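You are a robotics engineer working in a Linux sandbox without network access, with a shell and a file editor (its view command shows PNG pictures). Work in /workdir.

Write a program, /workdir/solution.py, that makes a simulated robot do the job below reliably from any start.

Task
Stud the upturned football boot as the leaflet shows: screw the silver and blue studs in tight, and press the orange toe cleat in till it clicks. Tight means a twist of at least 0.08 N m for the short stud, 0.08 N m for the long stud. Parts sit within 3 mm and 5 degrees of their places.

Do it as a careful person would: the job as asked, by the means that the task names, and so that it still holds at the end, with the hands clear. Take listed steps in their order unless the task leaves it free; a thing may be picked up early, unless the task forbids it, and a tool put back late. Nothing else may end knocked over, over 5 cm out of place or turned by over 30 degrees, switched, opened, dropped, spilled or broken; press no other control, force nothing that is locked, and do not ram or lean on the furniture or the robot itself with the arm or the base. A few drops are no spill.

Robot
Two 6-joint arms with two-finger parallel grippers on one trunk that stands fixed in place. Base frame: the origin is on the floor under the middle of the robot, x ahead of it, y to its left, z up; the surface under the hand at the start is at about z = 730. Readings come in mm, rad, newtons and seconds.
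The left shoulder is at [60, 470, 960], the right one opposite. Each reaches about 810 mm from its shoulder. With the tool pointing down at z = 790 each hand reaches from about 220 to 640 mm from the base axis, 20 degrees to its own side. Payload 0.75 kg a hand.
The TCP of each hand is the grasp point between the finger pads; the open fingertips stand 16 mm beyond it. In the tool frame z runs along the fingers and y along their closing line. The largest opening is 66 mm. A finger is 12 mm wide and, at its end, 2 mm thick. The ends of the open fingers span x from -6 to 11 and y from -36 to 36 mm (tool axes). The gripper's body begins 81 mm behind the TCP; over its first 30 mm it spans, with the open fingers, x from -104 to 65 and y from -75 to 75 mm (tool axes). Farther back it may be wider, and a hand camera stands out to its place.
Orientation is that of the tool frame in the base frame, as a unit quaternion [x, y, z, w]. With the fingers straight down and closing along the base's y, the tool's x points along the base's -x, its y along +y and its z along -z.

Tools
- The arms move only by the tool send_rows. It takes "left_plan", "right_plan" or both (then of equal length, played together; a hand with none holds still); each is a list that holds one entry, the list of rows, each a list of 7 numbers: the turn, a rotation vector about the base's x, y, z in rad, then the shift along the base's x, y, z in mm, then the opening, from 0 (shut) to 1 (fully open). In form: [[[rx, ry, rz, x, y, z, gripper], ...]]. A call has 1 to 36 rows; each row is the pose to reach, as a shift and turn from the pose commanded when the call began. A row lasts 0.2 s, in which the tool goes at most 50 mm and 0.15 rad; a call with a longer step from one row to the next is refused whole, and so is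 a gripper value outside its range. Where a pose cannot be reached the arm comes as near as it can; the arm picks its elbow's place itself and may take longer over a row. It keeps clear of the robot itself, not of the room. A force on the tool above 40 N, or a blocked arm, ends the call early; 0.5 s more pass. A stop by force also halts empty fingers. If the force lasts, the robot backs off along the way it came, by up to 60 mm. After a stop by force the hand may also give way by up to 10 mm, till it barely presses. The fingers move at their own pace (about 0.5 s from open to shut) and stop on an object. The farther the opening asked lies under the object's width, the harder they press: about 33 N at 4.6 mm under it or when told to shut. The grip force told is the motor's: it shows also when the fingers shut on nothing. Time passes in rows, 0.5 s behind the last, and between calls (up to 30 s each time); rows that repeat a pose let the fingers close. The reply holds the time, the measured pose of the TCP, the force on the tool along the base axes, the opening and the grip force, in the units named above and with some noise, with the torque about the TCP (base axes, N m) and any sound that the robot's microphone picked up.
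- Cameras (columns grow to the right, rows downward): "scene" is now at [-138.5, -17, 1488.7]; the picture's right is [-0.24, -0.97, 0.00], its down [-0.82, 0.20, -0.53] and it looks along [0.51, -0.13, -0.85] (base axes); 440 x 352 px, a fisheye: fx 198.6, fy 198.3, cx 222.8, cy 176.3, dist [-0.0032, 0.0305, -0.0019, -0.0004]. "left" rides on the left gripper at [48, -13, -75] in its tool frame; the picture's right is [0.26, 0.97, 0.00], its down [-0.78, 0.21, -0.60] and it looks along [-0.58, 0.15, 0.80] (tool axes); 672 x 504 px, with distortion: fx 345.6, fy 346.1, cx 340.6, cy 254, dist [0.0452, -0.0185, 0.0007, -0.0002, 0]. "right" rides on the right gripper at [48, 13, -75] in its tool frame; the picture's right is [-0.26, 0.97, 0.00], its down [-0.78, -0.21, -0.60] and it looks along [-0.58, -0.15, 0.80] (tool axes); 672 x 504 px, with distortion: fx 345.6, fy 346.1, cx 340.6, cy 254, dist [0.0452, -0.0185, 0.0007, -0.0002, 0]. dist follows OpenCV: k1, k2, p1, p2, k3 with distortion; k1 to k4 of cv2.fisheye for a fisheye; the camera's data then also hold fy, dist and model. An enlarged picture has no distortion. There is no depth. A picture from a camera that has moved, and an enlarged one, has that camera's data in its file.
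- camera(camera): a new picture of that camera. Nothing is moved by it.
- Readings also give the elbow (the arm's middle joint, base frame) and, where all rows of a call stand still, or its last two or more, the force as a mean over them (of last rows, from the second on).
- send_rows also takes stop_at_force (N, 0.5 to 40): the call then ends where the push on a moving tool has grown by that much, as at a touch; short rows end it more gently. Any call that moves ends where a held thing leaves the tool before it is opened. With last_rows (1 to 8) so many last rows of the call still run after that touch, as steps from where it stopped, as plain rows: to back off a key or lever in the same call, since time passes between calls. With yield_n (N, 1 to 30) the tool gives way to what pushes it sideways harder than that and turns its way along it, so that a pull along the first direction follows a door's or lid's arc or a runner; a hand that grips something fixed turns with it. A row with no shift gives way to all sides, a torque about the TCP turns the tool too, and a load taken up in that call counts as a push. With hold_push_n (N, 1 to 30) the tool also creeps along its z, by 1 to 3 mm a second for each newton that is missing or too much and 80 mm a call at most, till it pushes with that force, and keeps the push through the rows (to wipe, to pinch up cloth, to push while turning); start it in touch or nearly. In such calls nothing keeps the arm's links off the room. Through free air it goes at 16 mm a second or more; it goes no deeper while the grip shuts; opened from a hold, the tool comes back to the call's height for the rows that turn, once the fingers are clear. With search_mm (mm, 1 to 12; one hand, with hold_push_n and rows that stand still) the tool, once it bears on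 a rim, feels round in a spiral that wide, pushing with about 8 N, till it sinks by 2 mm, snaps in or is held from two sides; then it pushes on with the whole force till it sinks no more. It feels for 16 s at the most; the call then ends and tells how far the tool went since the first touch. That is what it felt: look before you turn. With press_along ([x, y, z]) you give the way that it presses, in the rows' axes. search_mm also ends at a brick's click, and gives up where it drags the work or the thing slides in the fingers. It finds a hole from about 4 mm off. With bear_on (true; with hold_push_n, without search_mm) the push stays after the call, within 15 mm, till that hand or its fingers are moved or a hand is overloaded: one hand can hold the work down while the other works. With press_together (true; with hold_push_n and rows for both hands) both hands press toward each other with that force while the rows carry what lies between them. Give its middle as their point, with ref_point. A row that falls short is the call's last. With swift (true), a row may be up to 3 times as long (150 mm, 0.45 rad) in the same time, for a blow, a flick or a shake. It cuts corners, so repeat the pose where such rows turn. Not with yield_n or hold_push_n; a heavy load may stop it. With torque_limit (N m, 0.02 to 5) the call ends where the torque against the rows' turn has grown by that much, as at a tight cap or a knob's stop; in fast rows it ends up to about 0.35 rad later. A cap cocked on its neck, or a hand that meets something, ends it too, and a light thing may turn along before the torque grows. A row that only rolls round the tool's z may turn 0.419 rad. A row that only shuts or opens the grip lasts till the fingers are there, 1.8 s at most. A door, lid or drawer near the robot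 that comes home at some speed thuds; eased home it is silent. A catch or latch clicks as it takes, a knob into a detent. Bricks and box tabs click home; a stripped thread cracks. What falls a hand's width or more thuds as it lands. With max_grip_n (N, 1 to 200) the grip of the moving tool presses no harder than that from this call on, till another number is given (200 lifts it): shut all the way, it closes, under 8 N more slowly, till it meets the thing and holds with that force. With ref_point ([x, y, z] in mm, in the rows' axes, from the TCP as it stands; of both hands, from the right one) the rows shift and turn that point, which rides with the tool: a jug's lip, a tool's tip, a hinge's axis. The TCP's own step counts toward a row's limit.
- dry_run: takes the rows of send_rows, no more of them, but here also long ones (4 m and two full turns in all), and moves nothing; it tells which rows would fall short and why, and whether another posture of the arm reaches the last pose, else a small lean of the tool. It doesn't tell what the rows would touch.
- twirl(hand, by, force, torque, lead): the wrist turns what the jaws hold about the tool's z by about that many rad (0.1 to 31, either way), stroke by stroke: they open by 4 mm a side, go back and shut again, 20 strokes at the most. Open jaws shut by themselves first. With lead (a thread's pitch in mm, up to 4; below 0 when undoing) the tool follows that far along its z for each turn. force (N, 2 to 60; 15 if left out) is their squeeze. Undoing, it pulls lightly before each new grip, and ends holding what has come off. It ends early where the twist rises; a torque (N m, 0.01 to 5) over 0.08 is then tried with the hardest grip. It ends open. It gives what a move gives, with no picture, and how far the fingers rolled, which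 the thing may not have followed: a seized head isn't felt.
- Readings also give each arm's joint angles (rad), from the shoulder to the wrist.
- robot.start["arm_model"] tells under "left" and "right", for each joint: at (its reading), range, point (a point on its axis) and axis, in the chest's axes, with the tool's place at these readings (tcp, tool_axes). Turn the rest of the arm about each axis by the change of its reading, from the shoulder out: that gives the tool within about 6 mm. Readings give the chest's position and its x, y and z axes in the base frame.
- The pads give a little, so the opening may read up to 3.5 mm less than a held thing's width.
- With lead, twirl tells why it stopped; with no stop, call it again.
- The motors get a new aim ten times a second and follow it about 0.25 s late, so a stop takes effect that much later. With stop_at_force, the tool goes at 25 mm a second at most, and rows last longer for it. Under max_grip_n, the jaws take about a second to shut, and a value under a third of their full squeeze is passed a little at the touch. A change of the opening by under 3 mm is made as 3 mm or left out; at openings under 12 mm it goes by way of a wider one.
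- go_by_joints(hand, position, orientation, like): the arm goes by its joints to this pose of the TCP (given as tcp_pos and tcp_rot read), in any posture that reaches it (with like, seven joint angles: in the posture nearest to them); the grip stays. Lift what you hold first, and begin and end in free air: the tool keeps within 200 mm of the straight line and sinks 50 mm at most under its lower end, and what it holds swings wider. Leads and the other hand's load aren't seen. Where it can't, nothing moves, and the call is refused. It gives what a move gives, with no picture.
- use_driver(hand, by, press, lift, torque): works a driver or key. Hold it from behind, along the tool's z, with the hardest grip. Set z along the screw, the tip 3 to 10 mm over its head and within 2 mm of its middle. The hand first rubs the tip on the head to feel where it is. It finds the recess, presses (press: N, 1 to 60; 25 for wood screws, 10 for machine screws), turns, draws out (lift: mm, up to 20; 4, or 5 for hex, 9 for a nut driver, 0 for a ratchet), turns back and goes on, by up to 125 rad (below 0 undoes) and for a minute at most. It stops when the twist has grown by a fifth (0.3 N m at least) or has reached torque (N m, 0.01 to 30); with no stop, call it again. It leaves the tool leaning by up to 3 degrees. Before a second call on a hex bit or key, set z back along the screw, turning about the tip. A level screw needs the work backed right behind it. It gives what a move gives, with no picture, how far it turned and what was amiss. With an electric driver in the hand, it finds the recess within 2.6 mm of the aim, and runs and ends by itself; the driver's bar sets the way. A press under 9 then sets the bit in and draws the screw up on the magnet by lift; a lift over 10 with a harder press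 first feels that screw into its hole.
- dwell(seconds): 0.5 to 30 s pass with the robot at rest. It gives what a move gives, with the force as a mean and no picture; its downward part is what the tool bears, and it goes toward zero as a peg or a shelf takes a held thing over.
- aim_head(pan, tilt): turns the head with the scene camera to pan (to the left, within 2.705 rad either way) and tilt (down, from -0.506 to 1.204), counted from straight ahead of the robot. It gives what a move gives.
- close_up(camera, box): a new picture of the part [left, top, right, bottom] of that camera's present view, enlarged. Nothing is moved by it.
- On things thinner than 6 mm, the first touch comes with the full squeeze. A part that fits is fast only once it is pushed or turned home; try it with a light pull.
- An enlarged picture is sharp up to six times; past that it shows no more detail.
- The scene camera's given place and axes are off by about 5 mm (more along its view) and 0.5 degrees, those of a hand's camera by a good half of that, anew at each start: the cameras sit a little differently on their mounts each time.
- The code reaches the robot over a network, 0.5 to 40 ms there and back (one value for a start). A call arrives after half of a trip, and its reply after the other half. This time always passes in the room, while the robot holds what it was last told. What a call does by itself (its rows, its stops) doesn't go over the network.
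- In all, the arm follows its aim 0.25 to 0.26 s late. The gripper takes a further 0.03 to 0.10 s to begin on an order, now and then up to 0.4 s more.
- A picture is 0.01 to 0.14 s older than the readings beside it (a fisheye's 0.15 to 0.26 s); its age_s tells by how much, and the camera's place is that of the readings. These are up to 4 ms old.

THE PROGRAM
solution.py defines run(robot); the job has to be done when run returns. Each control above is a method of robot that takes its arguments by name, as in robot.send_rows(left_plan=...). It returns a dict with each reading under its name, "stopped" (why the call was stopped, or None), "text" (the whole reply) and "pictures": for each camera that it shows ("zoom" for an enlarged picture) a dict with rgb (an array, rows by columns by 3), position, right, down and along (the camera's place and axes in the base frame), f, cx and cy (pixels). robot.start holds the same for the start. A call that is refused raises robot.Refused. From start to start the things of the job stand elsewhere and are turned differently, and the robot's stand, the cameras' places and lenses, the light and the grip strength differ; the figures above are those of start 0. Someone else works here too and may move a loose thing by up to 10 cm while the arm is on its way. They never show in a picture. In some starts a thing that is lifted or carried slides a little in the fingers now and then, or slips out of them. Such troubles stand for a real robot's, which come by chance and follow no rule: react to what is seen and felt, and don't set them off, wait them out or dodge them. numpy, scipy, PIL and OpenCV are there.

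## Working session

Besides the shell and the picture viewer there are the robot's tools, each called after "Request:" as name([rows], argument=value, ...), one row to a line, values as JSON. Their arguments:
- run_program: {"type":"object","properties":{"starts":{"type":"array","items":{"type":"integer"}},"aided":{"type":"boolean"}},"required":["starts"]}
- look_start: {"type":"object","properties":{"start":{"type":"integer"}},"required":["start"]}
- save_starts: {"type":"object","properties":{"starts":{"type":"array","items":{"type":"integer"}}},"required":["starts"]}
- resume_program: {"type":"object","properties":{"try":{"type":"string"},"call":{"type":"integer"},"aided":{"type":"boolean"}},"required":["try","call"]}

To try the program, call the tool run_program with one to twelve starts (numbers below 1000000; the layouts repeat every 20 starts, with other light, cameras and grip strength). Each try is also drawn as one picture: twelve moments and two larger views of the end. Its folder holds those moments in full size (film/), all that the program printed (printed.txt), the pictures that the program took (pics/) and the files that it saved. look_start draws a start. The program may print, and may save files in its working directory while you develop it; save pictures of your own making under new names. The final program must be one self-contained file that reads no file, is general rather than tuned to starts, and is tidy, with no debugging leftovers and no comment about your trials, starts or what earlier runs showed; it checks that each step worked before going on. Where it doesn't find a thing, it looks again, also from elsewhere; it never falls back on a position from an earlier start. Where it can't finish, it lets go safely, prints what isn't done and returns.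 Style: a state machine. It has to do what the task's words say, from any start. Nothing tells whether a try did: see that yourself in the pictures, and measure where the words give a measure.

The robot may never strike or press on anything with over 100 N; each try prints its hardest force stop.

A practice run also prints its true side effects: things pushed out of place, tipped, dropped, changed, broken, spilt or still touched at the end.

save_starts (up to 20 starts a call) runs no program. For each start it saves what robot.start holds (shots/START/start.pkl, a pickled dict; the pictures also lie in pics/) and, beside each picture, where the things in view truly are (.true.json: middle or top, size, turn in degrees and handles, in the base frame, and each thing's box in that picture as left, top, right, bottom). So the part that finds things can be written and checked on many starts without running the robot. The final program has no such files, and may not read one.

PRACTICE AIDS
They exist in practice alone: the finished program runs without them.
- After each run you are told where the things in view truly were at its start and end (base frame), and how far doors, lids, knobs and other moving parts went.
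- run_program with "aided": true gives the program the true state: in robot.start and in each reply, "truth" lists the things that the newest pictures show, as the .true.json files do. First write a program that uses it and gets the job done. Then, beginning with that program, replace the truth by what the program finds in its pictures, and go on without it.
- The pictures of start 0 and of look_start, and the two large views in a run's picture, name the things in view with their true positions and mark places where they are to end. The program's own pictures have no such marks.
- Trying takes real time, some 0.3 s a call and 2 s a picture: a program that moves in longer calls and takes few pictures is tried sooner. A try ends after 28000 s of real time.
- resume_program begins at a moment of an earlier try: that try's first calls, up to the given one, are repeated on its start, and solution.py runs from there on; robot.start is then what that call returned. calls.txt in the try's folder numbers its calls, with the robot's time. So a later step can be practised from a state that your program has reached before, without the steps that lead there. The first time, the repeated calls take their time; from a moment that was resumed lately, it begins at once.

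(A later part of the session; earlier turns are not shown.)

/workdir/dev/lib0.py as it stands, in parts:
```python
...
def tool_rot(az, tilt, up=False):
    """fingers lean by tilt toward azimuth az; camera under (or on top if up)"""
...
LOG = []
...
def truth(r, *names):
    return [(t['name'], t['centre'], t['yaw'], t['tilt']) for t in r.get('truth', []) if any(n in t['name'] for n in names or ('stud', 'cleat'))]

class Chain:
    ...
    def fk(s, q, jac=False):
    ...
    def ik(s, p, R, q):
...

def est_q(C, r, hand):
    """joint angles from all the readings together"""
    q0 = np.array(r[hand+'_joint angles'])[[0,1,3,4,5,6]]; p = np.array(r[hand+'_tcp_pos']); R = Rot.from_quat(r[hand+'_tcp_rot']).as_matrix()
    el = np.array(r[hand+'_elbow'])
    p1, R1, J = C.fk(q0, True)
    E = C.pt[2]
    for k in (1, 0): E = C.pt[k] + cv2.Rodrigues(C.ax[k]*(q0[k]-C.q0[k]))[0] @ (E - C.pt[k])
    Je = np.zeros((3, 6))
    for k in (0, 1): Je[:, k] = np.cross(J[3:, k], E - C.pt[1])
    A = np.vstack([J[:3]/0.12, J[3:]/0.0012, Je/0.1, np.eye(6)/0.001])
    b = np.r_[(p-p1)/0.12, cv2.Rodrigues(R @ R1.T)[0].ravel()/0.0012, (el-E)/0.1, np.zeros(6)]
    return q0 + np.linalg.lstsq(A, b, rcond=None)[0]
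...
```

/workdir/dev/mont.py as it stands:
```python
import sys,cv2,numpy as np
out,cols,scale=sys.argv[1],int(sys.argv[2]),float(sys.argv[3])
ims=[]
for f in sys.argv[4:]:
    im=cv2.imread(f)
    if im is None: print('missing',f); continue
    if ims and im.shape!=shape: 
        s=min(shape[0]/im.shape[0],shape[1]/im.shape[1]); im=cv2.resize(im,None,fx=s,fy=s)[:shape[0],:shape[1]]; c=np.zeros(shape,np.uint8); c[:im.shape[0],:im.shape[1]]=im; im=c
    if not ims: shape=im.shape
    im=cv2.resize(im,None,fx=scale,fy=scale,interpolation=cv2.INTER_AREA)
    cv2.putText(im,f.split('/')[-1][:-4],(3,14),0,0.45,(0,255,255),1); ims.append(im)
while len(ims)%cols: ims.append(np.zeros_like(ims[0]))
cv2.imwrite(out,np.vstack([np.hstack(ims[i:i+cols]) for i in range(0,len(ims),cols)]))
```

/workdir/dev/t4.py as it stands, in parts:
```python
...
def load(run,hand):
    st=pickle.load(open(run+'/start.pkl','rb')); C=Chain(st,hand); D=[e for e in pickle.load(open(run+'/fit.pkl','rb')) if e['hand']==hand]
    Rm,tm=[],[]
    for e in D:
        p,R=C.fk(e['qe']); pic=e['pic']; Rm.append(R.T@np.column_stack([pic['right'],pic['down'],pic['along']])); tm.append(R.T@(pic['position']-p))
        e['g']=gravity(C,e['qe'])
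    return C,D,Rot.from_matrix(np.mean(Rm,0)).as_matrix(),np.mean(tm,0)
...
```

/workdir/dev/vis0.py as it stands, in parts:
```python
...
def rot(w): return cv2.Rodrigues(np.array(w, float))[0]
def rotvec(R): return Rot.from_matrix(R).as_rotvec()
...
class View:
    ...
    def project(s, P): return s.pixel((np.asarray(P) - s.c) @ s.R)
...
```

```bash
cd /workdir && cat > dev/arm1.py <<'EOF'
CORNER = np.array([8.5, 0, 15.8])
class Hand:
    def __init__(s, robot, name, cal=None):
        s.robot, s.name = robot, name; s.side = 1 if name == 'left' else -1
        s.chain = Chain(robot.start, name); s.zero = np.zeros(6)
        if cal: s.zero = np.array(cal['dq']); s.Rm, s.tm, s.shift = np.array(cal['Rm']), np.array(cal['tm']), np.array(cal['shift'])
        s.lag = np.array([[0.002, 0.050, 0.015, 0.003, 0.004, 0.003], [-0.002, 0.008, 0.002, -0.003, -0.002, -0.003]])
        s.read(robot.start); s.aim = s.q - s.lag.mean(0); s.grip = min(1, s.width/66); s.verbose = False
    def read(s, r):
        s.r = r; s.q = est_q(s.chain, r, s.name); s.width = r[s.name+'_width']
        s.p, s.R = s.chain.fk(s.q + s.zero); s.force = np.array(r[s.name+'_ft_force']); s.moment = np.array(r[s.name+'_moment'])
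    def point(s, t): return s.p + s.R @ t
    def solve(s, P, R, t, q=None):
        q, e = s.chain.ik(P - R @ t, R, (s.q if q is None else q) + s.zero)
        assert e < 0.5, ('reach', P, e)
        return q - s.zero
    def jump(s, P, R, t=np.zeros(3)):
        s.aim = s.solve(np.array(P, float), R, t) - s.lag.mean(0); p, R = s.chain.fk(s.aim)
        s.read(s.robot.go_by_joints(hand=s.name, position=p.tolist(), orientation=Rot.from_matrix(R).as_quat().tolist()))
    def send(s, aims, grip=None, **k):
        grips = np.broadcast_to(s.grip if grip is None else grip, len(aims))
        rows, last = [], s.aim
        for q, g in zip(aims, grips):
            (p0, R0), (p1, R1) = s.chain.fk(last), s.chain.fk(q)
            n = max(1, int(np.ceil(max(np.linalg.norm(p1-p0)/46, np.linalg.norm(rotvec(R1 @ R0.T))/0.14))))
            rows += [(last + (q-last)*i/n, g) for i in range(1, n+1)]; last = q
        for i in range(0, len(rows), 36):
            p0, R0 = s.chain.fk(s.aim); plan = []
            for q, g in rows[i:i+36]:
                p, R = s.chain.fk(q); plan.append([*rotvec(R @ R0.T).tolist(), *(p-p0).tolist(), float(g)])
            s.read(s.robot.send_rows(**{s.name+'_plan': [plan]}, **k)); s.aim, s.grip = q, float(g)
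            notes = s.notes()
            if notes or s.r['stopped']: print('   !!', s.r['stopped'], notes)
    def notes(s):
        return [l for l in s.r['text'].split('\n') if not l.startswith(('t:', 'left_', 'right_', 'chest', 'head', 'left joints allow', 'right joints allow'))]
    def follow(s, path, grip=None, learn=True, extra=0, **k):
        mid, band = s.lag.mean(0), (s.lag[0] - s.lag[1])/2
        lean = np.clip((s.aim - s.q + mid)/band, -1, 1); last = start = s.q; aims = []
        for q in path:
            lean = np.clip(lean + (q - last)/np.array([0.0004, 0.0006, 0.003, 0.002, 0.0015, 0.004]), -1, 1); last = q
            aims.append(q - mid + band*lean + extra)
        s.send(aims, grip, **k)
        if learn:
            for j in np.nonzero(np.abs(lean) == 1)[0]:
                i = int(lean[j] > 0); s.lag[i, j] += [0.3, 0.7, 0.2, 0.1, 0.15, 0.1][j]*np.clip(s.q[j] - last[j], -0.012, 0.012)
            mid, band = s.lag.mean(0), np.maximum((s.lag[0] - s.lag[1])/2, [0.001, 0.008, 0.003, 0.001, 0.001, 0.001]); s.lag = np.array([mid + band, mid - band])
    def line(s, P, R, t=CORNER, step=20.0):
        P0 = s.point(t); w = rotvec(R @ s.R.T); n = max(1, int(np.ceil(max(np.linalg.norm(P-P0)/step, np.linalg.norm(w)/0.1)))); q = s.q; path = []
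        for i in range(1, n+1):
            q = s.solve(P0 + (P-P0)*i/n, rot(w*i/n) @ s.R, t, q); path.append(q)
        return path
    def move(s, P, R, t=CORNER, grip=None, step=20.0, **k):
        s.follow(s.line(np.array(P, float), R, t, step), grip, **k)
    def trim(s, P, R, t=CORNER, weight=(1, 1, 1)):
        p, R1, J = s.chain.fk(s.q + s.zero, True); J[:3] += np.cross(J[3:].T, R1 @ t).T
        W = np.r_[np.array(weight)/0.3, [1/0.012]*3]; A = J*W[:, None]; e = np.r_[P - s.point(t), rotvec(R @ R1.T)]*W
        return s.q + np.linalg.solve(A.T @ A + np.diag(1/np.array([0.05, 0.02, 0.004, 0.01, 0.02, 0.05])**2), A.T @ e)
    def servo(s, P, R, t=CORNER, tol=(0.7, 1.0), tries=8):
        for i in range(tries+1):
            e = s.point(t) - P; a = np.linalg.norm(rotvec(R @ s.R.T))
            if s.verbose: print('    servo', i, e.round(1), '%.1f' % np.degrees(a), (s.lag[:, :3]*1e3).round(0).ravel())
            if np.hypot(*e[:2]) < tol[0] and abs(e[2]) < tol[1] and a < 0.03: return True
            if i == tries: return False
            s.follow([s.solve(P, R, t) if a > 0.025 or np.linalg.norm(e) > 10 else s.trim(P, R, t)])
    def fingers(s, mm, **k):
        s.send([s.aim], mm/66, **k)
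    def look(s, tag, P=None, half=56):
        Rc, c = s.R @ s.Rm, s.point(s.tm)
        if P is None: pic = s.robot.camera(camera=s.name)['pictures'][s.name]
        else:
            v = View(s.robot.start['pictures'][s.name]); v.R, v.c = Rc, c; u, w = v.project(P)
            u = min(max(u, half), 672-half); w = min(max(w, 0.75*half), 504-0.75*half)
            pic = s.robot.close_up(camera=s.name, box=[int(u-half), int(w-0.75*half), int(u+half), int(w+0.75*half)])['pictures']['zoom']
        cv2.imwrite('%s.png' % tag, pic['rgb'][:, :, ::-1])
        v = View(pic); v.R, v.c = Rc, c
        LOG.append(dict(tag=tag, hand=s.name, p=s.p, R=s.R, q=s.q, w=s.width, Rc=Rc, c=c, pic={k: x for k, x in pic.items() if k != 'rgb'})); pickle.dump(LOG, open('log.pkl', 'wb'))
        return v
    def show(s, tag='', t=CORNER):
        print(tag, 't%.1f' % s.r['t'], 'K', (s.point(t) + s.shift).round(1), 'e', np.round((s.q-s.aim)*1e3).astype(int), 'f', np.round(s.force).astype(int), 'mz %.2f' % s.moment[2], 'w', s.width, s.r[s.name+'_finger_force'])
EOF
python3 - <<'EOF'
import json
c=json.load(open('/workdir/dev/cal.json'))
open('/workdir/dev/cal0.py','w').write('CAL = '+repr({k:v for k,v in c.items() if k.startswith('(0')})+'\n')
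EOF
cat > dev/e7.py <<'EOF'
def run(robot):
    H = Hand(robot, 'left', CAL["(0, 'left')"]); H.verbose = True
    S = np.array([485, 255, 750.]) - H.shift
    R = tool_rot(-30, 30)
    H.jump(S + [-20, 10, 110], R)
    H.move(S + [-15, 10, 45], R, grip=0.6); H.look('a0', S + [0,0,5]); 
    R = tool_rot(0, 45)
    H.move(S + [-5, 0, 30], R); H.look('a1', S + [0,0,5]); H.look('a1f')
    R = tool_rot(-60, 50)
    H.move(S + [0, 0, 30], R); H.servo(S + [0, 0, 25], R); H.look('a2', S + [0,0,5])
    H.move(S + [0, 0, 6], R, step=5); H.servo(S + [0,0,6], R); H.look('a3', S + [0,0,5]);
    H.servo(S + [0,0,1.5], R); H.show('at'); H.look('a4', S + [0,0,5]); H.look('a4f')
    H.fingers(0); H.show('shut'); H.look('a5', S + [0,0,5])
    H.move(H.point(CORNER) + [0,0,20], H.R, step=4); H.show('lifted'); H.look('a6', H.point(CORNER) + [0,0,3]); print(truth(H.r, 'short'))
    H.move(H.point(CORNER) + [0,0,130], H.R); H.show('lifted'); H.look('a7', H.point(CORNER) + [0,0,3]); print(truth(H.r, 'short'))
EOF
cat dev/lib0.py dev/vis0.py dev/arm1.py dev/cal0.py dev/e7.py > solution.py
```

```text
(no output)
```

Request:
run_program(starts=[0], aided=true)

```text
start 0: the program ran to its end; ended at 36 s after 42 calls; force stops 2, the hardest at 50 N; side effects: fb short0 is still touched; picture: runs/010_start0/film.png
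truly, at the start (base frame, mm): short stud middle [485.0, 255.0, 754.0], turned -90.0 degrees; short stud middle [533.0, 255.0, 754.0], turned -90.0 degrees; short stud middle [581.0, 255.0, 754.0], turned -90.0 degrees; short stud middle [629.0, 255.0, 754.0], turned -90.0 degrees; new footbed middle [572.0, -760.0, 748.0], turned 0.0 degrees
truly, at the end (base frame, mm): short stud middle [504.0, 255.0, 884.0], turned -77.0 degrees; short stud middle [533.0, 255.0, 754.0], turned -90.0 degrees; short stud middle [581.0, 255.0, 754.0], turned -90.0 degrees; short stud middle [629.0, 255.0, 754.0], turned -90.0 degrees; leaflet middle [818.0, 23.0, 863.0], turned -87.0 degrees; finished boot middle [837.0, 440.0, 775.0], turned -82.0 degrees; new footbed middle [572.0, -760.0, 748.0], turned 0.0 degrees
 N (the readings are from after the stop); the commanded pose is now the measured one ['stops so far: 1, the hardest at 50 N', 'stopped in row 1 (left hand): the force on the tool passed its limit at 50 N (the readings are from after the stop); the commanded pose is now the measured one']
    servo 1 [ 8.3  7.9 -3.5] 37.5 [  72.   50.   60.   -3. -156.    2.]
   !! None ['stops so far: 1, the hardest at 50 N']
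    servo 2 [ 8.2  8.  -3.6] 37.8 [  75.   50.   62.   -3. -165.    2.]
   !! None ['stops so far: 1, the hardest at 50 N']
    servo 3 [ 8.3  8.3 -3.6] 38.2 [  79.   50.   65.   -3. -173.    2.]
   !! None ['stops so far: 1, the hardest at 50 N']
    servo 4 [ 8.3  8.3 -3.7] 38.5 [  82.   50.   67.   -3. -181.    2.]
   !! None ['stops so far: 1, the hardest at 50 N']
    servo 5 [ 8.7  7.9 -3.7] 38.5 [  86.   50.   70.   -3. -190.    2.]
   !! None ['stops so far: 1, the hardest at 50 N']
    servo 6 [ 9.1  8.4 -4.1] 38.6 [  90.   50.   72.   -3. -198.    2.]
   !! None ['stops so far: 1, the hardest at 50 N']
    servo 7 [ 9.1  8.2 -4.1] 38.6 [  93.   50.   74.   -3. -207.    2.]
   !! None ['stops so far: 1, the hardest at 50 N']
    servo 8 [ 9.2  8.1 -4.1] 38.5 [  97.   50.   77.   -3. -215.    2.]
at t27.7 K [494.2 263.1 747.4] e [ 345 -252  177 1420 -249 -650] f [-13   2  21] mz -0.17 w 40.4 1.5
   !! None ['stops so far: 1, the hardest at 50 N']
shut t33.3 K [493.7 261.3 747.5] e [ 347 -252  176 1410 -248 -650] f [-16   0  24] mz 0.05 w 29.2 32.5
   !! stopped in row 3 (left hand): the force on the tool passed its limit at 48 N (the readings are from after the stop); the commanded pose is now the measured one ['stops so far: 2, the hardest at 50 N', 'stopped in row 3 (left hand): the force on the tool passed its limit at 48 N (the readings are from after the stop); the commanded pose is now the measured one']
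lifted t34.3 K [497.6 257.8 748.8] e [129 122 -29 143  59 -62] f [ 3 -2 -2] mz 0.04 w 29.8 0.1
[('short stud', [484.0, 257.0, 755.0], -74.0, 8), ('short stud', [533.0, 255.0, 754.0], -90.0, 0), ('short stud', [581.0, 255.0, 754.0], -90.0, 0), ('short stud', [629.0, 255.0, 754.0], -90.0, 0)]
   !! None ['stops so far: 2, the hardest at 50 N']
lifted t36.2 K [514.5 251.6 878.4] e [ 120  109   41 -240   86  295] f [ 0 -2 -3] mz 0.09 w 17.0 32.5
[('short stud', [504.0, 255.0, 884.0], -77.0, 13), ('short stud', [533.0, 255.0, 754.0], -90.0, 0), ('short stud', [581.0, 255.0, 754.0], -90.0, 0), ('short stud', [629.0, 255.0, 754.0], -90.0, 0)]
```

```bash
cd /workdir/runs/010_start0 && head -20 printed.txt && python3 ../../dev/mont.py /workdir/pics/m.png 3 0.9 a0.png a1.png a2.png a3.png a4.png a4f.png a5.png a6.png a7.png
```

```text
   !! None ['left hand out of reach, approached as far as the arm can: row 5 (row 5: joint 4, 6 at its end (1 is at the shoulder); short by 14.0 mm and 0.07 rad)']
    servo 0 [-0.7 -2.9  9.4] 36.7 [ 7. 50. 17. -3. -5.  2.]
    servo 1 [ 1.1 -1.7  9.9] 36.2 [ 10.  50.  19.  -3. -13.   2.]
    servo 2 [ 0.1 -0.4  6.4] 36.3 [ 14.  50.  22.  -3. -22.   2.]
    servo 3 [0.2 1.2 3.8] 37.0 [ 18.  50.  24.  -3. -30.   2.]
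    servo 4 [-1.3  2.8 -0.1] 37.3 [ 21.  50.  26.  -3. -39.   2.]
    servo 5 [-1.1  3.5 -3. ] 37.1 [ 25.  50.  29.  -3. -47.   2.]
    servo 6 [-2.1  5.8 -6.9] 37.6 [ 28.  50.  31.  -3. -55.   2.]
    servo 7 [ -2.5   6.8 -10.4] 37.6 [ 32.  50.  34.  -3. -64.   2.]
    servo 8 [ -2.8   8.  -12.4] 37.8 [ 36.  50.  36.  -3. -72.   2.]
    servo 0 [ 6.8  7.9 -8.2] 38.8 [ 39.  50.  38.  -3. -81.   2.]
    servo 1 [ 7.1  8.4 -8.5] 38.3 [ 43.  50.  41.  -3. -89.   2.]
    servo 2 [ 7.2  8.4 -8.5] 38.4 [ 46.  50.  43.  -3. -97.   2.]
   !! None ['left hand out of reach, approached as far as the arm can: row 1 (row 1: joint 4, 6 at its end (1 is at the shoulder); short by 4.0 mm and 0.052 rad)']
    servo 3 [ 7.1  8.4 -8.5] 38.4 [  50.   50.   46.   -3. -106.    2.]
    servo 4 [ 7.2  8.3 -8.4] 38.1 [  54.   50.   48.   -3. -114.    2.]
    servo 5 [ 7.3  8.4 -8.5] 38.1 [  57.   50.   50.   -3. -123.    2.]
    servo 6 [ 7.6  8.4 -8.5] 37.9 [  61.   50.   53.   -3. -131.    2.]
    servo 7 [ 7.6  8.4 -8.5] 38.0 [  64.   50.   55.   -3. -139.    2.]
    servo 8 [ 7.9  8.4 -8.4] 37.9 [  68.   50.   58.   -3. -148.    2.]
```

View /workdir/pics/m.png

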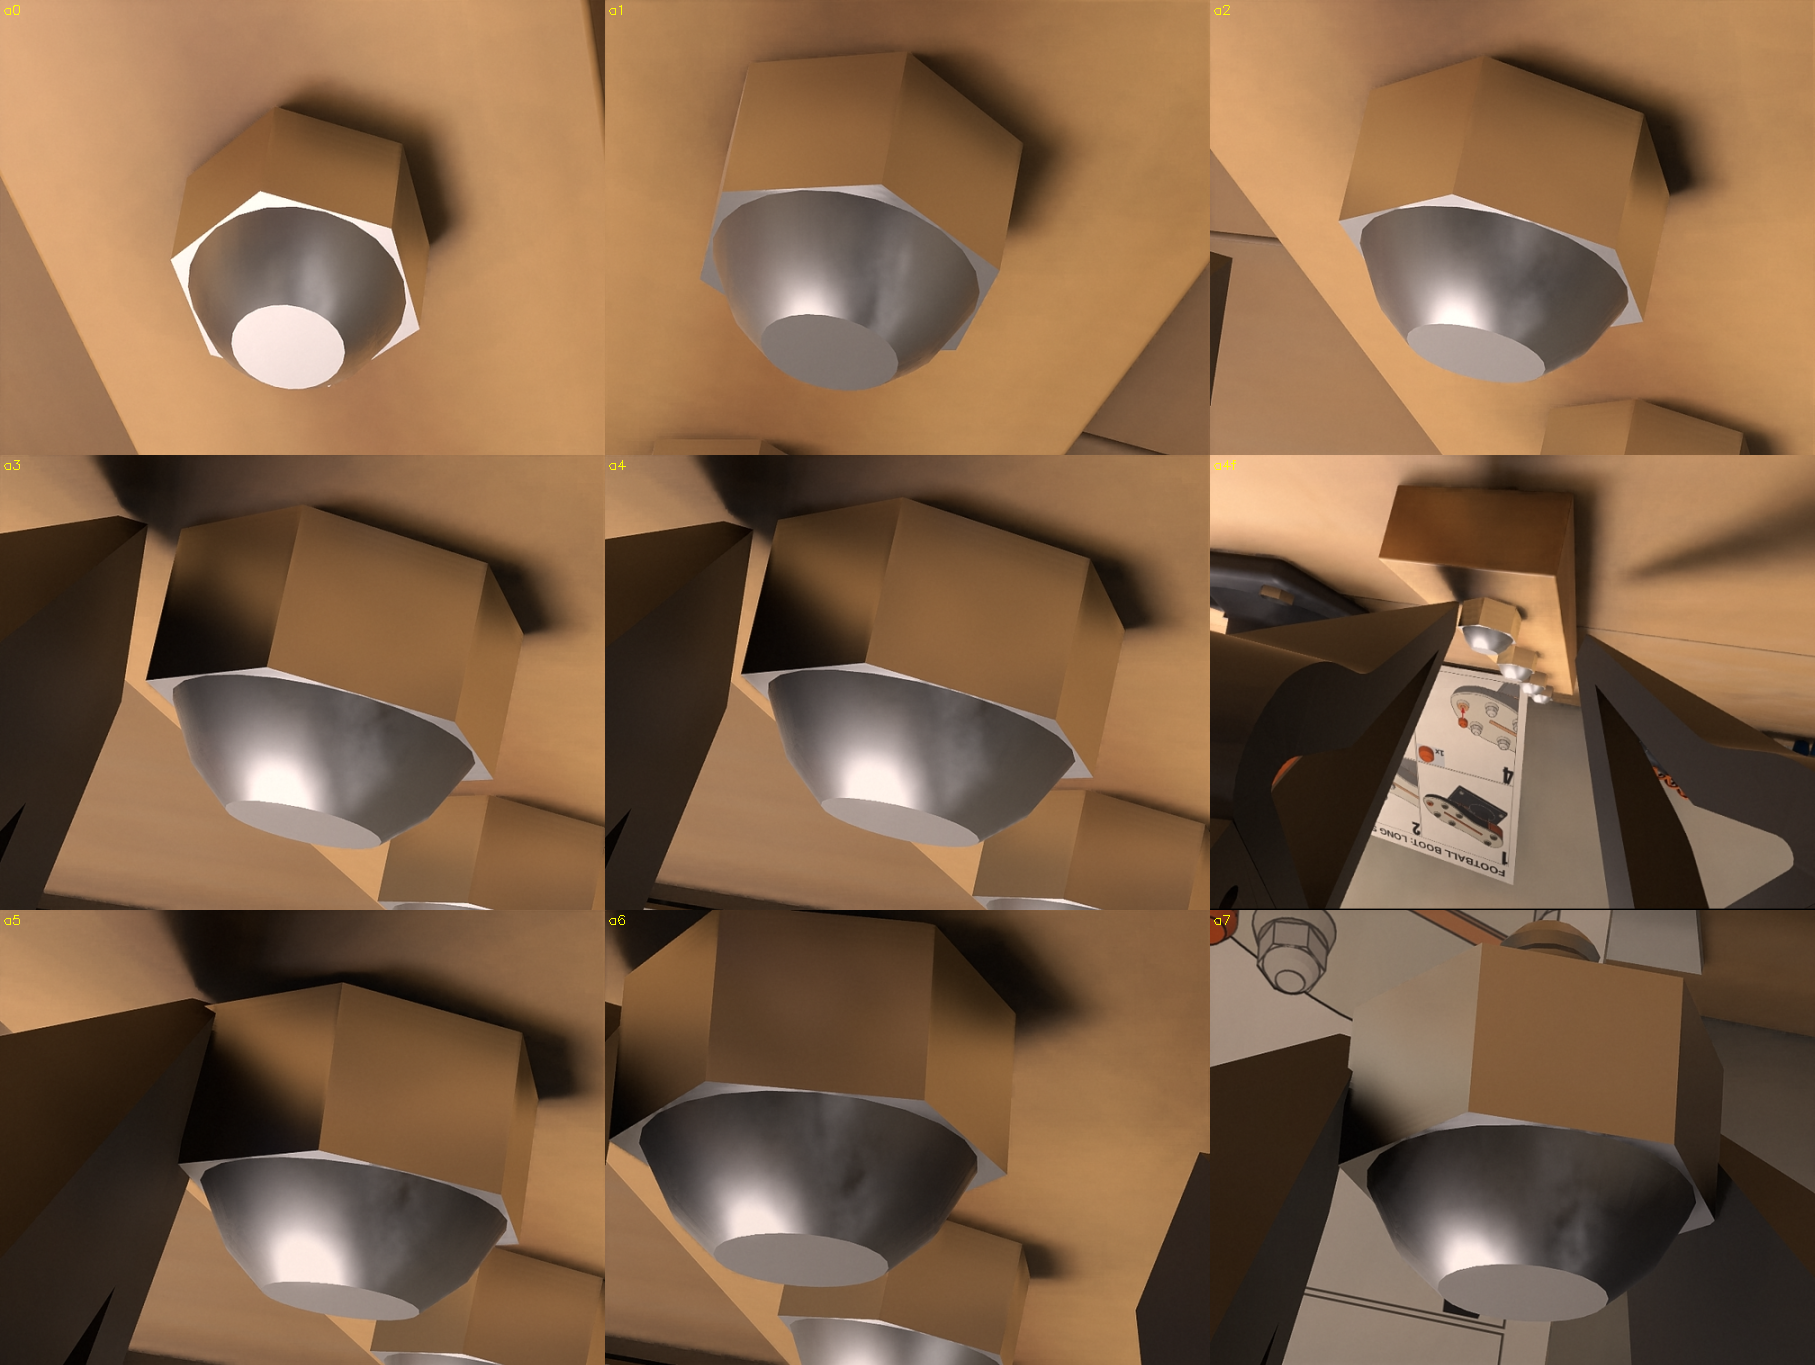

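```bash
cd /workdir && python3 - <<'EOF'
s=open('dev/lib0.py').read()
s=s.replace('''def est_q(''','''def ik6(C, p, R):
    t = C.R0.T @ (C.pt[4] - C.p0); W = p + R @ t; d = W - C.pt[1]
    a = np.linalg.norm(C.pt[2] - C.pt[1]); b = np.linalg.norm(C.pt[4] - C.pt[2]); D = np.linalg.norm(d)
    if D > a + b - 0.5: return None
    def plan(d, D):
        return np.array([math.atan2(d[1], d[0])*C.ax[0][2], -math.asin(d[2]/D) - math.acos((a*a + D*D - b*b)/(2*a*D)), -math.acos((a*a + b*b - D*D)/(2*a*b))])
    d0 = C.pt[4] - C.pt[1]
    q = np.r_[C.q0[:3] + plan(d, D) - plan(d0, np.linalg.norm(d0)), 0, 0, 0]
    _, R0, J = C.fk(q, True); a4, a5, a6 = J[3:, 3:].T; B = np.column_stack([a4, a5, np.cross(a4, a5)])
    q[3:] = Rot.from_matrix(B.T @ R @ R0.T @ B).as_euler('XYX')*[1, 1, np.sign(a4 @ a6)]
    return C.ik(p, R, q)[0]
def est_q(''')
open('dev/lib0.py','w').write(s)
s=open('dev/arm1.py').read()
s=s.replace('''        q, e = s.chain.ik(P - R @ t, R, (s.q if q is None else q) + s.zero)
        assert e < 0.5, ('reach', P, e)
        return q - s.zero''','''        q = ik6(s.chain, P - R @ t, R)
        assert q is not None and q[2] > 0.35 and q[4] > 0.15 and abs(q[3]) < 2.8 and abs(q[5]) < 2.9, ('reach', P, q)
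        return q - s.zero
    def travel(s, P, R, t=CORNER, grip=None):
        q = s.solve(np.array(P, float), R, t); n = int(np.ceil(max(np.abs(q - s.q)/[0.04, 0.04, 0.06, 0.12, 0.1, 0.12])))
        s.follow([s.q + (q - s.q)*i/n for i in range(1, n+1)], grip)''')
s=s.replace("            if notes or s.r['stopped']: print('   !!', s.r['stopped'], notes)","            notes = [n for n in notes if not n.startswith('stops so far')]\n            if notes: print('   !!', notes)\n            assert not s.r['stopped'] and not any('reach' in n for n in notes)")
s=s.replace("s.lag = np.array([mid + band, mid - band])","mid = np.clip(mid, [-.004,.01,-.005,-.01,-.01,-.01], [.004,.045,.025,.01,.01,.01]); band = np.minimum(band, [.005,.035,.016,.008,.008,.008]); s.lag = np.array([mid + band, mid - band])")
open('dev/arm1.py','w').write(s)
EOF
cat > dev/t8.py <<'EOF'
exec(open('dev/lib0.py').read())
st=pickle.load(open('shots/0/start.pkl','rb')); K=np.array([8.5,0,15.8])
np.set_printoptions(precision=2,suppress=True,linewidth=250)
def show(hand,name,P,ts,rels):
    C=Chain(st,hand); az0=math.degrees(math.atan2(P[1]-C.pt[1][1],P[0]-C.pt[1][0]))
    for t in ts:
        o=[]
        for rel in rels:
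            R=tool_rot(az0+rel,t); q=ik6(C,np.array(P)-R@K,R); o.append('   ---   ' if q is None else '[%.2f %.2f %5.2f %.2f %5.2f]'%tuple(q[1:]))
        print(hand[0],name,'az0 %.0f'%az0,'t',t,*o)
print('rel 25,35,50')
for x in (485,629): show('left','rack',(x,255,751),(30,40,50),(25,35,50))
for x in (509,557): show('right','rack',(x,-215,751),(55,),(-25,-35,-50))
show('right','cleat',(605,-215,751),(25,35),(0,-25))
print('rel 0,30,45,60')
for n,P in dict(ff=(591,-55,857),fn=(531,-55,857),mf=(591,-3,857),mn=(535,-3,857)).items():
    show('left',n,P,(50,) if n!='mn' else (40,),(0,15,30,45)); show('right',n,P,{'ff':(40,),'fn':(30,),'mf':(45,50),'mn':(40,)}[n],(0,30,45,60))
show('right','hn',(541,116,857),(50,52,55),(0,10)); show('left','hn',(541,116,857),(25,30,35),(0,30,60)); show('left','hf',(583,116,857),(30,35),(0,30,60)); show('right','toe',(558,-96,857),(20,25,35),(0,))
EOF
python3 dev/t8.py
```

```text
rel 25,35,50
l rack az0 -27 t 30 [0.56 1.95 -0.98 0.32  1.44] [0.58 1.90 -0.95 0.44  1.59] [0.62 1.81 -0.85 0.62  1.75]
l rack az0 -27 t 40 [0.56 2.05 -1.79 0.38  2.28] [0.59 1.99 -1.50 0.49  2.17] [0.64 1.87 -1.20 0.67  2.12]
l rack az0 -27 t 50 [0.61 2.13 -2.17 0.59  2.70] [0.64 2.05 -1.84 0.65  2.56] [0.69 1.90 -1.45 0.80  2.40]
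l rack az0 -21 t 30 [0.87 1.28 -0.47 0.58  0.86] [0.91 1.21 -0.54 0.69  1.09] [0.98 1.07 -0.58 0.89  1.33]
l rack az0 -21 t 40 [0.84 1.44 -0.97 0.42  1.37] [0.88 1.35 -0.95 0.58  1.49] [0.96 1.18 -0.86 0.83  1.61]
l rack az0 -21 t 50 [0.84 1.55 -1.64 0.43  2.04] [0.88 1.45 -1.40 0.59  1.95] [0.98 1.25 -1.15 0.85  1.89]
r rack az0 30 t 55 [0.70 2.00 -2.19 0.64  2.70] [0.73 1.91 -1.86 0.71  2.54] [0.79 1.74 -1.47 0.87  2.37]
r rack az0 27 t 55 [0.76 1.82 -2.08 0.57  2.54] [0.80 1.73 -1.76 0.67  2.38] [0.88 1.54 -1.39 0.87  2.22]
r cleat az0 25 t 25 [0.86 1.28  0.00 0.57 -0.00] [0.88 1.23 -0.33 0.67  0.73]
r cleat az0 25 t 35 [0.80 1.48  0.00 0.26 -0.00] [0.83 1.40 -0.71 0.47  1.11]
rel 0,30,45,60
l ff az0 -45 t 50 [1.07 0.68 -0.00 0.53 -0.00] [1.12 0.57 -0.42 0.65  0.56]    ---       ---   
r ff az0 38 t 40 [0.81 1.09  0.00 0.54 -0.00] [0.90 0.91  0.55 0.82 -0.92] [1.05 0.63  0.62 1.10 -1.13]    ---   
l fn az0 -48 t 50 [0.86 1.08 -0.00 0.33 -0.00] [0.89 1.03 -0.61 0.46  0.78] [0.98 0.85 -0.79 0.73  1.11] [1.24 0.33 -0.78 1.13  1.16]
r fn az0 41 t 30 [0.72 1.18  0.00 0.72 -0.00] [0.79 1.06  0.38 0.89 -0.80] [0.87 0.91  0.47 1.08 -1.08] [1.00 0.65  0.50 1.32 -1.28]
l mf az0 -42 t 50 [0.88 1.04 -0.00 0.35 -0.00] [0.91 0.98 -0.58 0.48  0.75] [1.01 0.78 -0.76 0.75  1.07]    ---   
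r mf az0 41 t 45 [0.90 0.95  0.00 0.50 -0.00] [1.04 0.69  0.61 0.84 -0.93]    ---       ---   
r mf az0 41 t 50 [0.87 1.07  0.00 0.33 -0.00] [0.99 0.83  0.78 0.74 -1.10]    ---       ---   
l mn az0 -45 t 40 [0.79 1.12 -0.00 0.53 -0.00] [0.82 1.08 -0.37 0.61  0.56] [0.88 0.94 -0.56 0.81  0.93] [1.02 0.68 -0.63 1.08  1.15]
r mn az0 45 t 40 [0.78 1.15  0.00 0.52 -0.00] [0.87 0.98  0.57 0.79 -0.95] [0.99 0.73  0.64 1.06 -1.17]    ---   
r hn az0 51 t 50 [1.17 0.48  0.00 0.63 -0.00] [1.21 0.39  0.26 0.70 -0.35]
r hn az0 51 t 52 [1.12 0.58  0.00 0.53 -0.00] [1.15 0.52  0.32 0.59 -0.40]
r hn az0 51 t 55 [1.08 0.70  0.00 0.41 -0.00] [1.10 0.65  0.41 0.48 -0.50]
l hn az0 -36 t 25 [0.67 1.26 -0.00 0.78 -0.00] [0.71 1.17 -0.31 0.92  0.75] [0.85 0.90 -0.43 1.24  1.29]
l hn az0 -36 t 30 [0.62 1.37 -0.00 0.63 -0.00] [0.67 1.27 -0.42 0.80  0.85] [0.83 0.97 -0.53 1.19  1.37]
l hn az0 -36 t 35 [0.58 1.47 -0.00 0.48 -0.00] [0.64 1.36 -0.56 0.71  0.99] [0.82 1.03 -0.63 1.15  1.46]
l hf az0 -34 t 30 [0.74 1.15 -0.00 0.73 -0.00] [0.80 1.03 -0.38 0.90  0.79] [1.03 0.59 -0.50 1.34  1.26]
l hf az0 -34 t 35 [0.69 1.27 -0.00 0.57 -0.00] [0.76 1.14 -0.50 0.79  0.91] [0.99 0.69 -0.60 1.28  1.35]
r toe az0 37 t 20 [0.83 0.92  0.00 1.04 -0.00]
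r toe az0 37 t 25 [0.76 1.08  0.00 0.87 -0.00]
r toe az0 37 t 35 [0.66 1.32  0.00 0.54 -0.00]
```

```bash
cd /workdir; ls; ls dev runs; cat dev/lib0.py
```

```text
dev
pics
runs
shots
solution.py
start0
dev:
arm1.py
ba.py
cal.json
cal0.py
e1.py
e2.py
e3.py
e4.py
e5.py
e6.py
e7.py
lib0.py
mont.py
t1.py
t2.py
t3.py
t4.py
t5.py
t6.py
t7.py
t8.py
tri.py
vis0.py

runs:
002_start1
003_start0
004_start0
005_start0
006_start0
007_start0
008_start0
008_start1
008_start2
008_start3
009_start0
010_start0
import math, pickle
import numpy as np, cv2
from scipy.spatial.transform import Rotation as Rot
np.set_printoptions(precision=2, suppress=True, linewidth=200)

def tool_rot(az, tilt, up=False):
    """fingers lean by tilt toward azimuth az; camera under (or on top if up)"""
    a, t = math.radians(az), math.radians(tilt)
    h = np.array([math.cos(a), math.sin(a), 0.0])
    z = h*math.sin(t) + np.array([0,0,-1.0])*math.cos(t)
    x = -(h*math.cos(t) + np.array([0,0,1.0])*math.sin(t))
    if up: x = -x
    return np.column_stack([x, np.cross(z, x), z])

class Arm:
    def __init__(s, robot, name):
        s.robot, s.name = robot, name
        s.take(robot.start)
        s.cp, s.cR = s.p.copy(), s.R.copy()
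        s.g = min(1.0, s.w/66.0)
    def take(s, r):
        s.r = r
        s.p = np.array(r[s.name+'_tcp_pos']); s.R = Rot.from_quat(r[s.name+'_tcp_rot']).as_matrix()
        s.q = np.array(r[s.name+'_joint angles'])[[0,1,3,4,5,6]]
        s.f = np.array(r[s.name+'_ft_force']); s.m = np.array(r[s.name+'_moment']); s.w = r[s.name+'_width']; s.ff = r[s.name+'_finger_force']
    def send(s, rows, **k):
        r = s.robot.send_rows(**{s.name+'_plan': [[[float(v) for v in row] for row in rows]]}, **k)
        s.take(r)
        s.cp = s.cp + np.array(rows[-1][3:6]); s.cR = Rot.from_rotvec(rows[-1][:3]).as_matrix() @ s.cR
        s.g = rows[-1][6]
        return r
    def move(s, p=None, R=None, g=None, step=30.0, astep=0.12, hold=0, **k):
        p = s.cp if p is None else np.array(p, float); R = s.cR if R is None else R; g = s.g if g is None else g
        d = p - s.cp; w = Rot.from_matrix(R @ s.cR.T).as_rotvec()
        n = max(1, int(math.ceil(max(np.linalg.norm(d)/step, np.linalg.norm(w)/astep))))
        if n + hold > 36:
            s.move(s.cp + d/2, Rot.from_rotvec(w/2).as_matrix() @ s.cR, g, step, astep, 0, **k)
            return s.move(p, R, g, step, astep, hold, **k)
        rows = [list(w*i/n) + list(d*i/n) + [g] for i in range(1, n+1)]
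        return s.send(rows + [rows[-1]]*hold, **k)
    def settle(s, p, R, n=2):
        for i in range(n):
            s.move(s.cp + (np.array(p) - s.p), R @ s.R.T @ s.cR, hold=1)
    def show(s, tag=''):
        notes = [l for l in s.r['text'].split('\n') if not l.startswith(('t:', 'left_', 'right_', 'chest', 'head', 'left joints allow', 'right joints allow'))]
        print(tag, 't%.1f' % s.r['t'], 'p', s.p, 'err', s.p - s.cp, 'rot', np.degrees(Rot.from_matrix(s.R @ s.cR.T).as_rotvec()), 'q', s.q, 'f', s.f, 'm', s.m, 'w', s.w, s.ff, s.r['stopped'] or '', *notes)

def project(pic, P):
    d = np.array(P, float) - pic['position']
    z = d @ pic['along']
    return np.array([pic['cx'] + pic['f']*(d @ pic['right'])/z, pic['cy'] + pic['f']*(d @ pic['down'])/z])
LOG = []
def snap(arm, tag, box=None):
    r = arm.robot.camera(camera=arm.name) if box is None else arm.robot.close_up(camera=arm.name, box=[int(b) for b in box])
    pic = r['pictures'][arm.name if box is None else 'zoom']
    cv2.imwrite('%s.png' % tag, pic['rgb'][:, :, ::-1])
    LOG.append(dict(tag=tag, hand=arm.name, p=arm.p, R=arm.R, q=arm.q, w=arm.w, pic={k: v for k, v in pic.items() if k != 'rgb'}))
    pickle.dump(LOG, open('log.pkl', 'wb'))
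    return pic
def truth(r, *names):
    return [(t['name'], t['centre'], t['yaw'], t['tilt']) for t in r.get('truth', []) if any(n in t['name'] for n in names or ('stud', 'cleat'))]

class Chain:
    def __init__(s, start, hand):
        m = start['arm_model'][hand]; k = [0,1,3,4,5,6]
        c = np.array(start['chest position']); A = np.array(start['chest axes']).T
        s.q0 = np.array(m['at'])[k]; s.lim = np.array(m['range'])[k]
        s.pt = np.array(m['point'])[k] @ A.T + c
        ax = np.array(m['axis'])[k] @ A.T; s.ax = ax/np.linalg.norm(ax, axis=1)[:, None]
        s.p0 = A @ np.array(m['tcp']) + c; s.R0 = Rot.from_matrix(A @ np.array(m['tool_axes']).T).as_matrix()
    def fk(s, q, jac=False):
        R, t = np.eye(3), np.zeros(3); axes, pts = [], []
        for a, p, d in zip(s.ax, s.pt, np.array(q) - s.q0):
            axes.append(R @ a); pts.append(R @ p + t)
            Q = cv2.Rodrigues(a*d)[0]
            t = t + R @ (p - Q @ p); R = R @ Q
        p = R @ s.p0 + t; R = R @ s.R0
        if not jac: return p, R
        axes, pts = np.array(axes), np.array(pts)
        return p, R, np.vstack([np.cross(axes, p - pts).T, axes.T])
    def ik(s, p, R, q):
        q = np.array(q, float); W = np.array([1,1,1,200,200,200.])
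        for i in range(60):
            p1, R1, J = s.fk(q, True)
            e = np.r_[p - p1, cv2.Rodrigues(R @ R1.T)[0].ravel()]*W; J = J*W[:, None]
            if np.abs(e).max() < 0.005: break
            dq = np.linalg.solve(J.T @ J + 4*np.eye(6), J.T @ e)
            q = q + dq*min(1, 0.3/np.abs(dq).max())
        return q, np.linalg.norm(e)

def ik6(C, p, R):
    t = C.R0.T @ (C.pt[4] - C.p0); W = p + R @ t; d = W - C.pt[1]
    a = np.linalg.norm(C.pt[2] - C.pt[1]); b = np.linalg.norm(C.pt[4] - C.pt[2]); D = np.linalg.norm(d)
    if D > a + b - 0.5: return None
    def plan(d, D):
        return np.array([math.atan2(d[1], d[0])*C.ax[0][2], -math.asin(d[2]/D) - math.acos((a*a + D*D - b*b)/(2*a*D)), -math.acos((a*a + b*b - D*D)/(2*a*b))])
    d0 = C.pt[4] - C.pt[1]
    q = np.r_[C.q0[:3] + plan(d, D) - plan(d0, np.linalg.norm(d0)), 0, 0, 0]
    _, R0, J = C.fk(q, True); a4, a5, a6 = J[3:, 3:].T; B = np.column_stack([a4, a5, np.cross(a4, a5)])
    q[3:] = Rot.from_matrix(B.T @ R @ R0.T @ B).as_euler('XYX')*[1, 1, np.sign(a4 @ a6)]
    return C.ik(p, R, q)[0]
def est_q(C, r, hand):
    """joint angles from all the readings together"""
    q0 = np.array(r[hand+'_joint angles'])[[0,1,3,4,5,6]]; p = np.array(r[hand+'_tcp_pos']); R = Rot.from_quat(r[hand+'_tcp_rot']).as_matrix()
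    el = np.array(r[hand+'_elbow'])
    p1, R1, J = C.fk(q0, True)
    E = C.pt[2]
    for k in (1, 0): E = C.pt[k] + cv2.Rodrigues(C.ax[k]*(q0[k]-C.q0[k]))[0] @ (E - C.pt[k])
    Je = np.zeros((3, 6))
    for k in (0, 1): Je[:, k] = np.cross(J[3:, k], E - C.pt[1])
    A = np.vstack([J[:3]/0.12, J[3:]/0.0012, Je/0.1, np.eye(6)/0.001])
    b = np.r_[(p-p1)/0.12, cv2.Rodrigues(R @ R1.T)[0].ravel()/0.0012, (el-E)/0.1, np.zeros(6)]
    return q0 + np.linalg.lstsq(A, b, rcond=None)[0]
def send_q(A, C, qs, g=None, **k):
    rows = []
    for q in qs:
        p, R = C.fk(q)
        rows.append(list(Rot.from_matrix(R @ A.cR.T).as_rotvec()) + list(p - A.cp) + [A.g if g is None else g])
    return A.send(rows, **k)
def jump(A, p, R):
    r = A.robot.go_by_joints(hand=A.name, position=[float(v) for v in p], orientation=[float(v) for v in Rot.from_matrix(R).as_quat()])
    A.take(r); A.cp, A.cR = np.array(p, float), R.copy()
    return r
```

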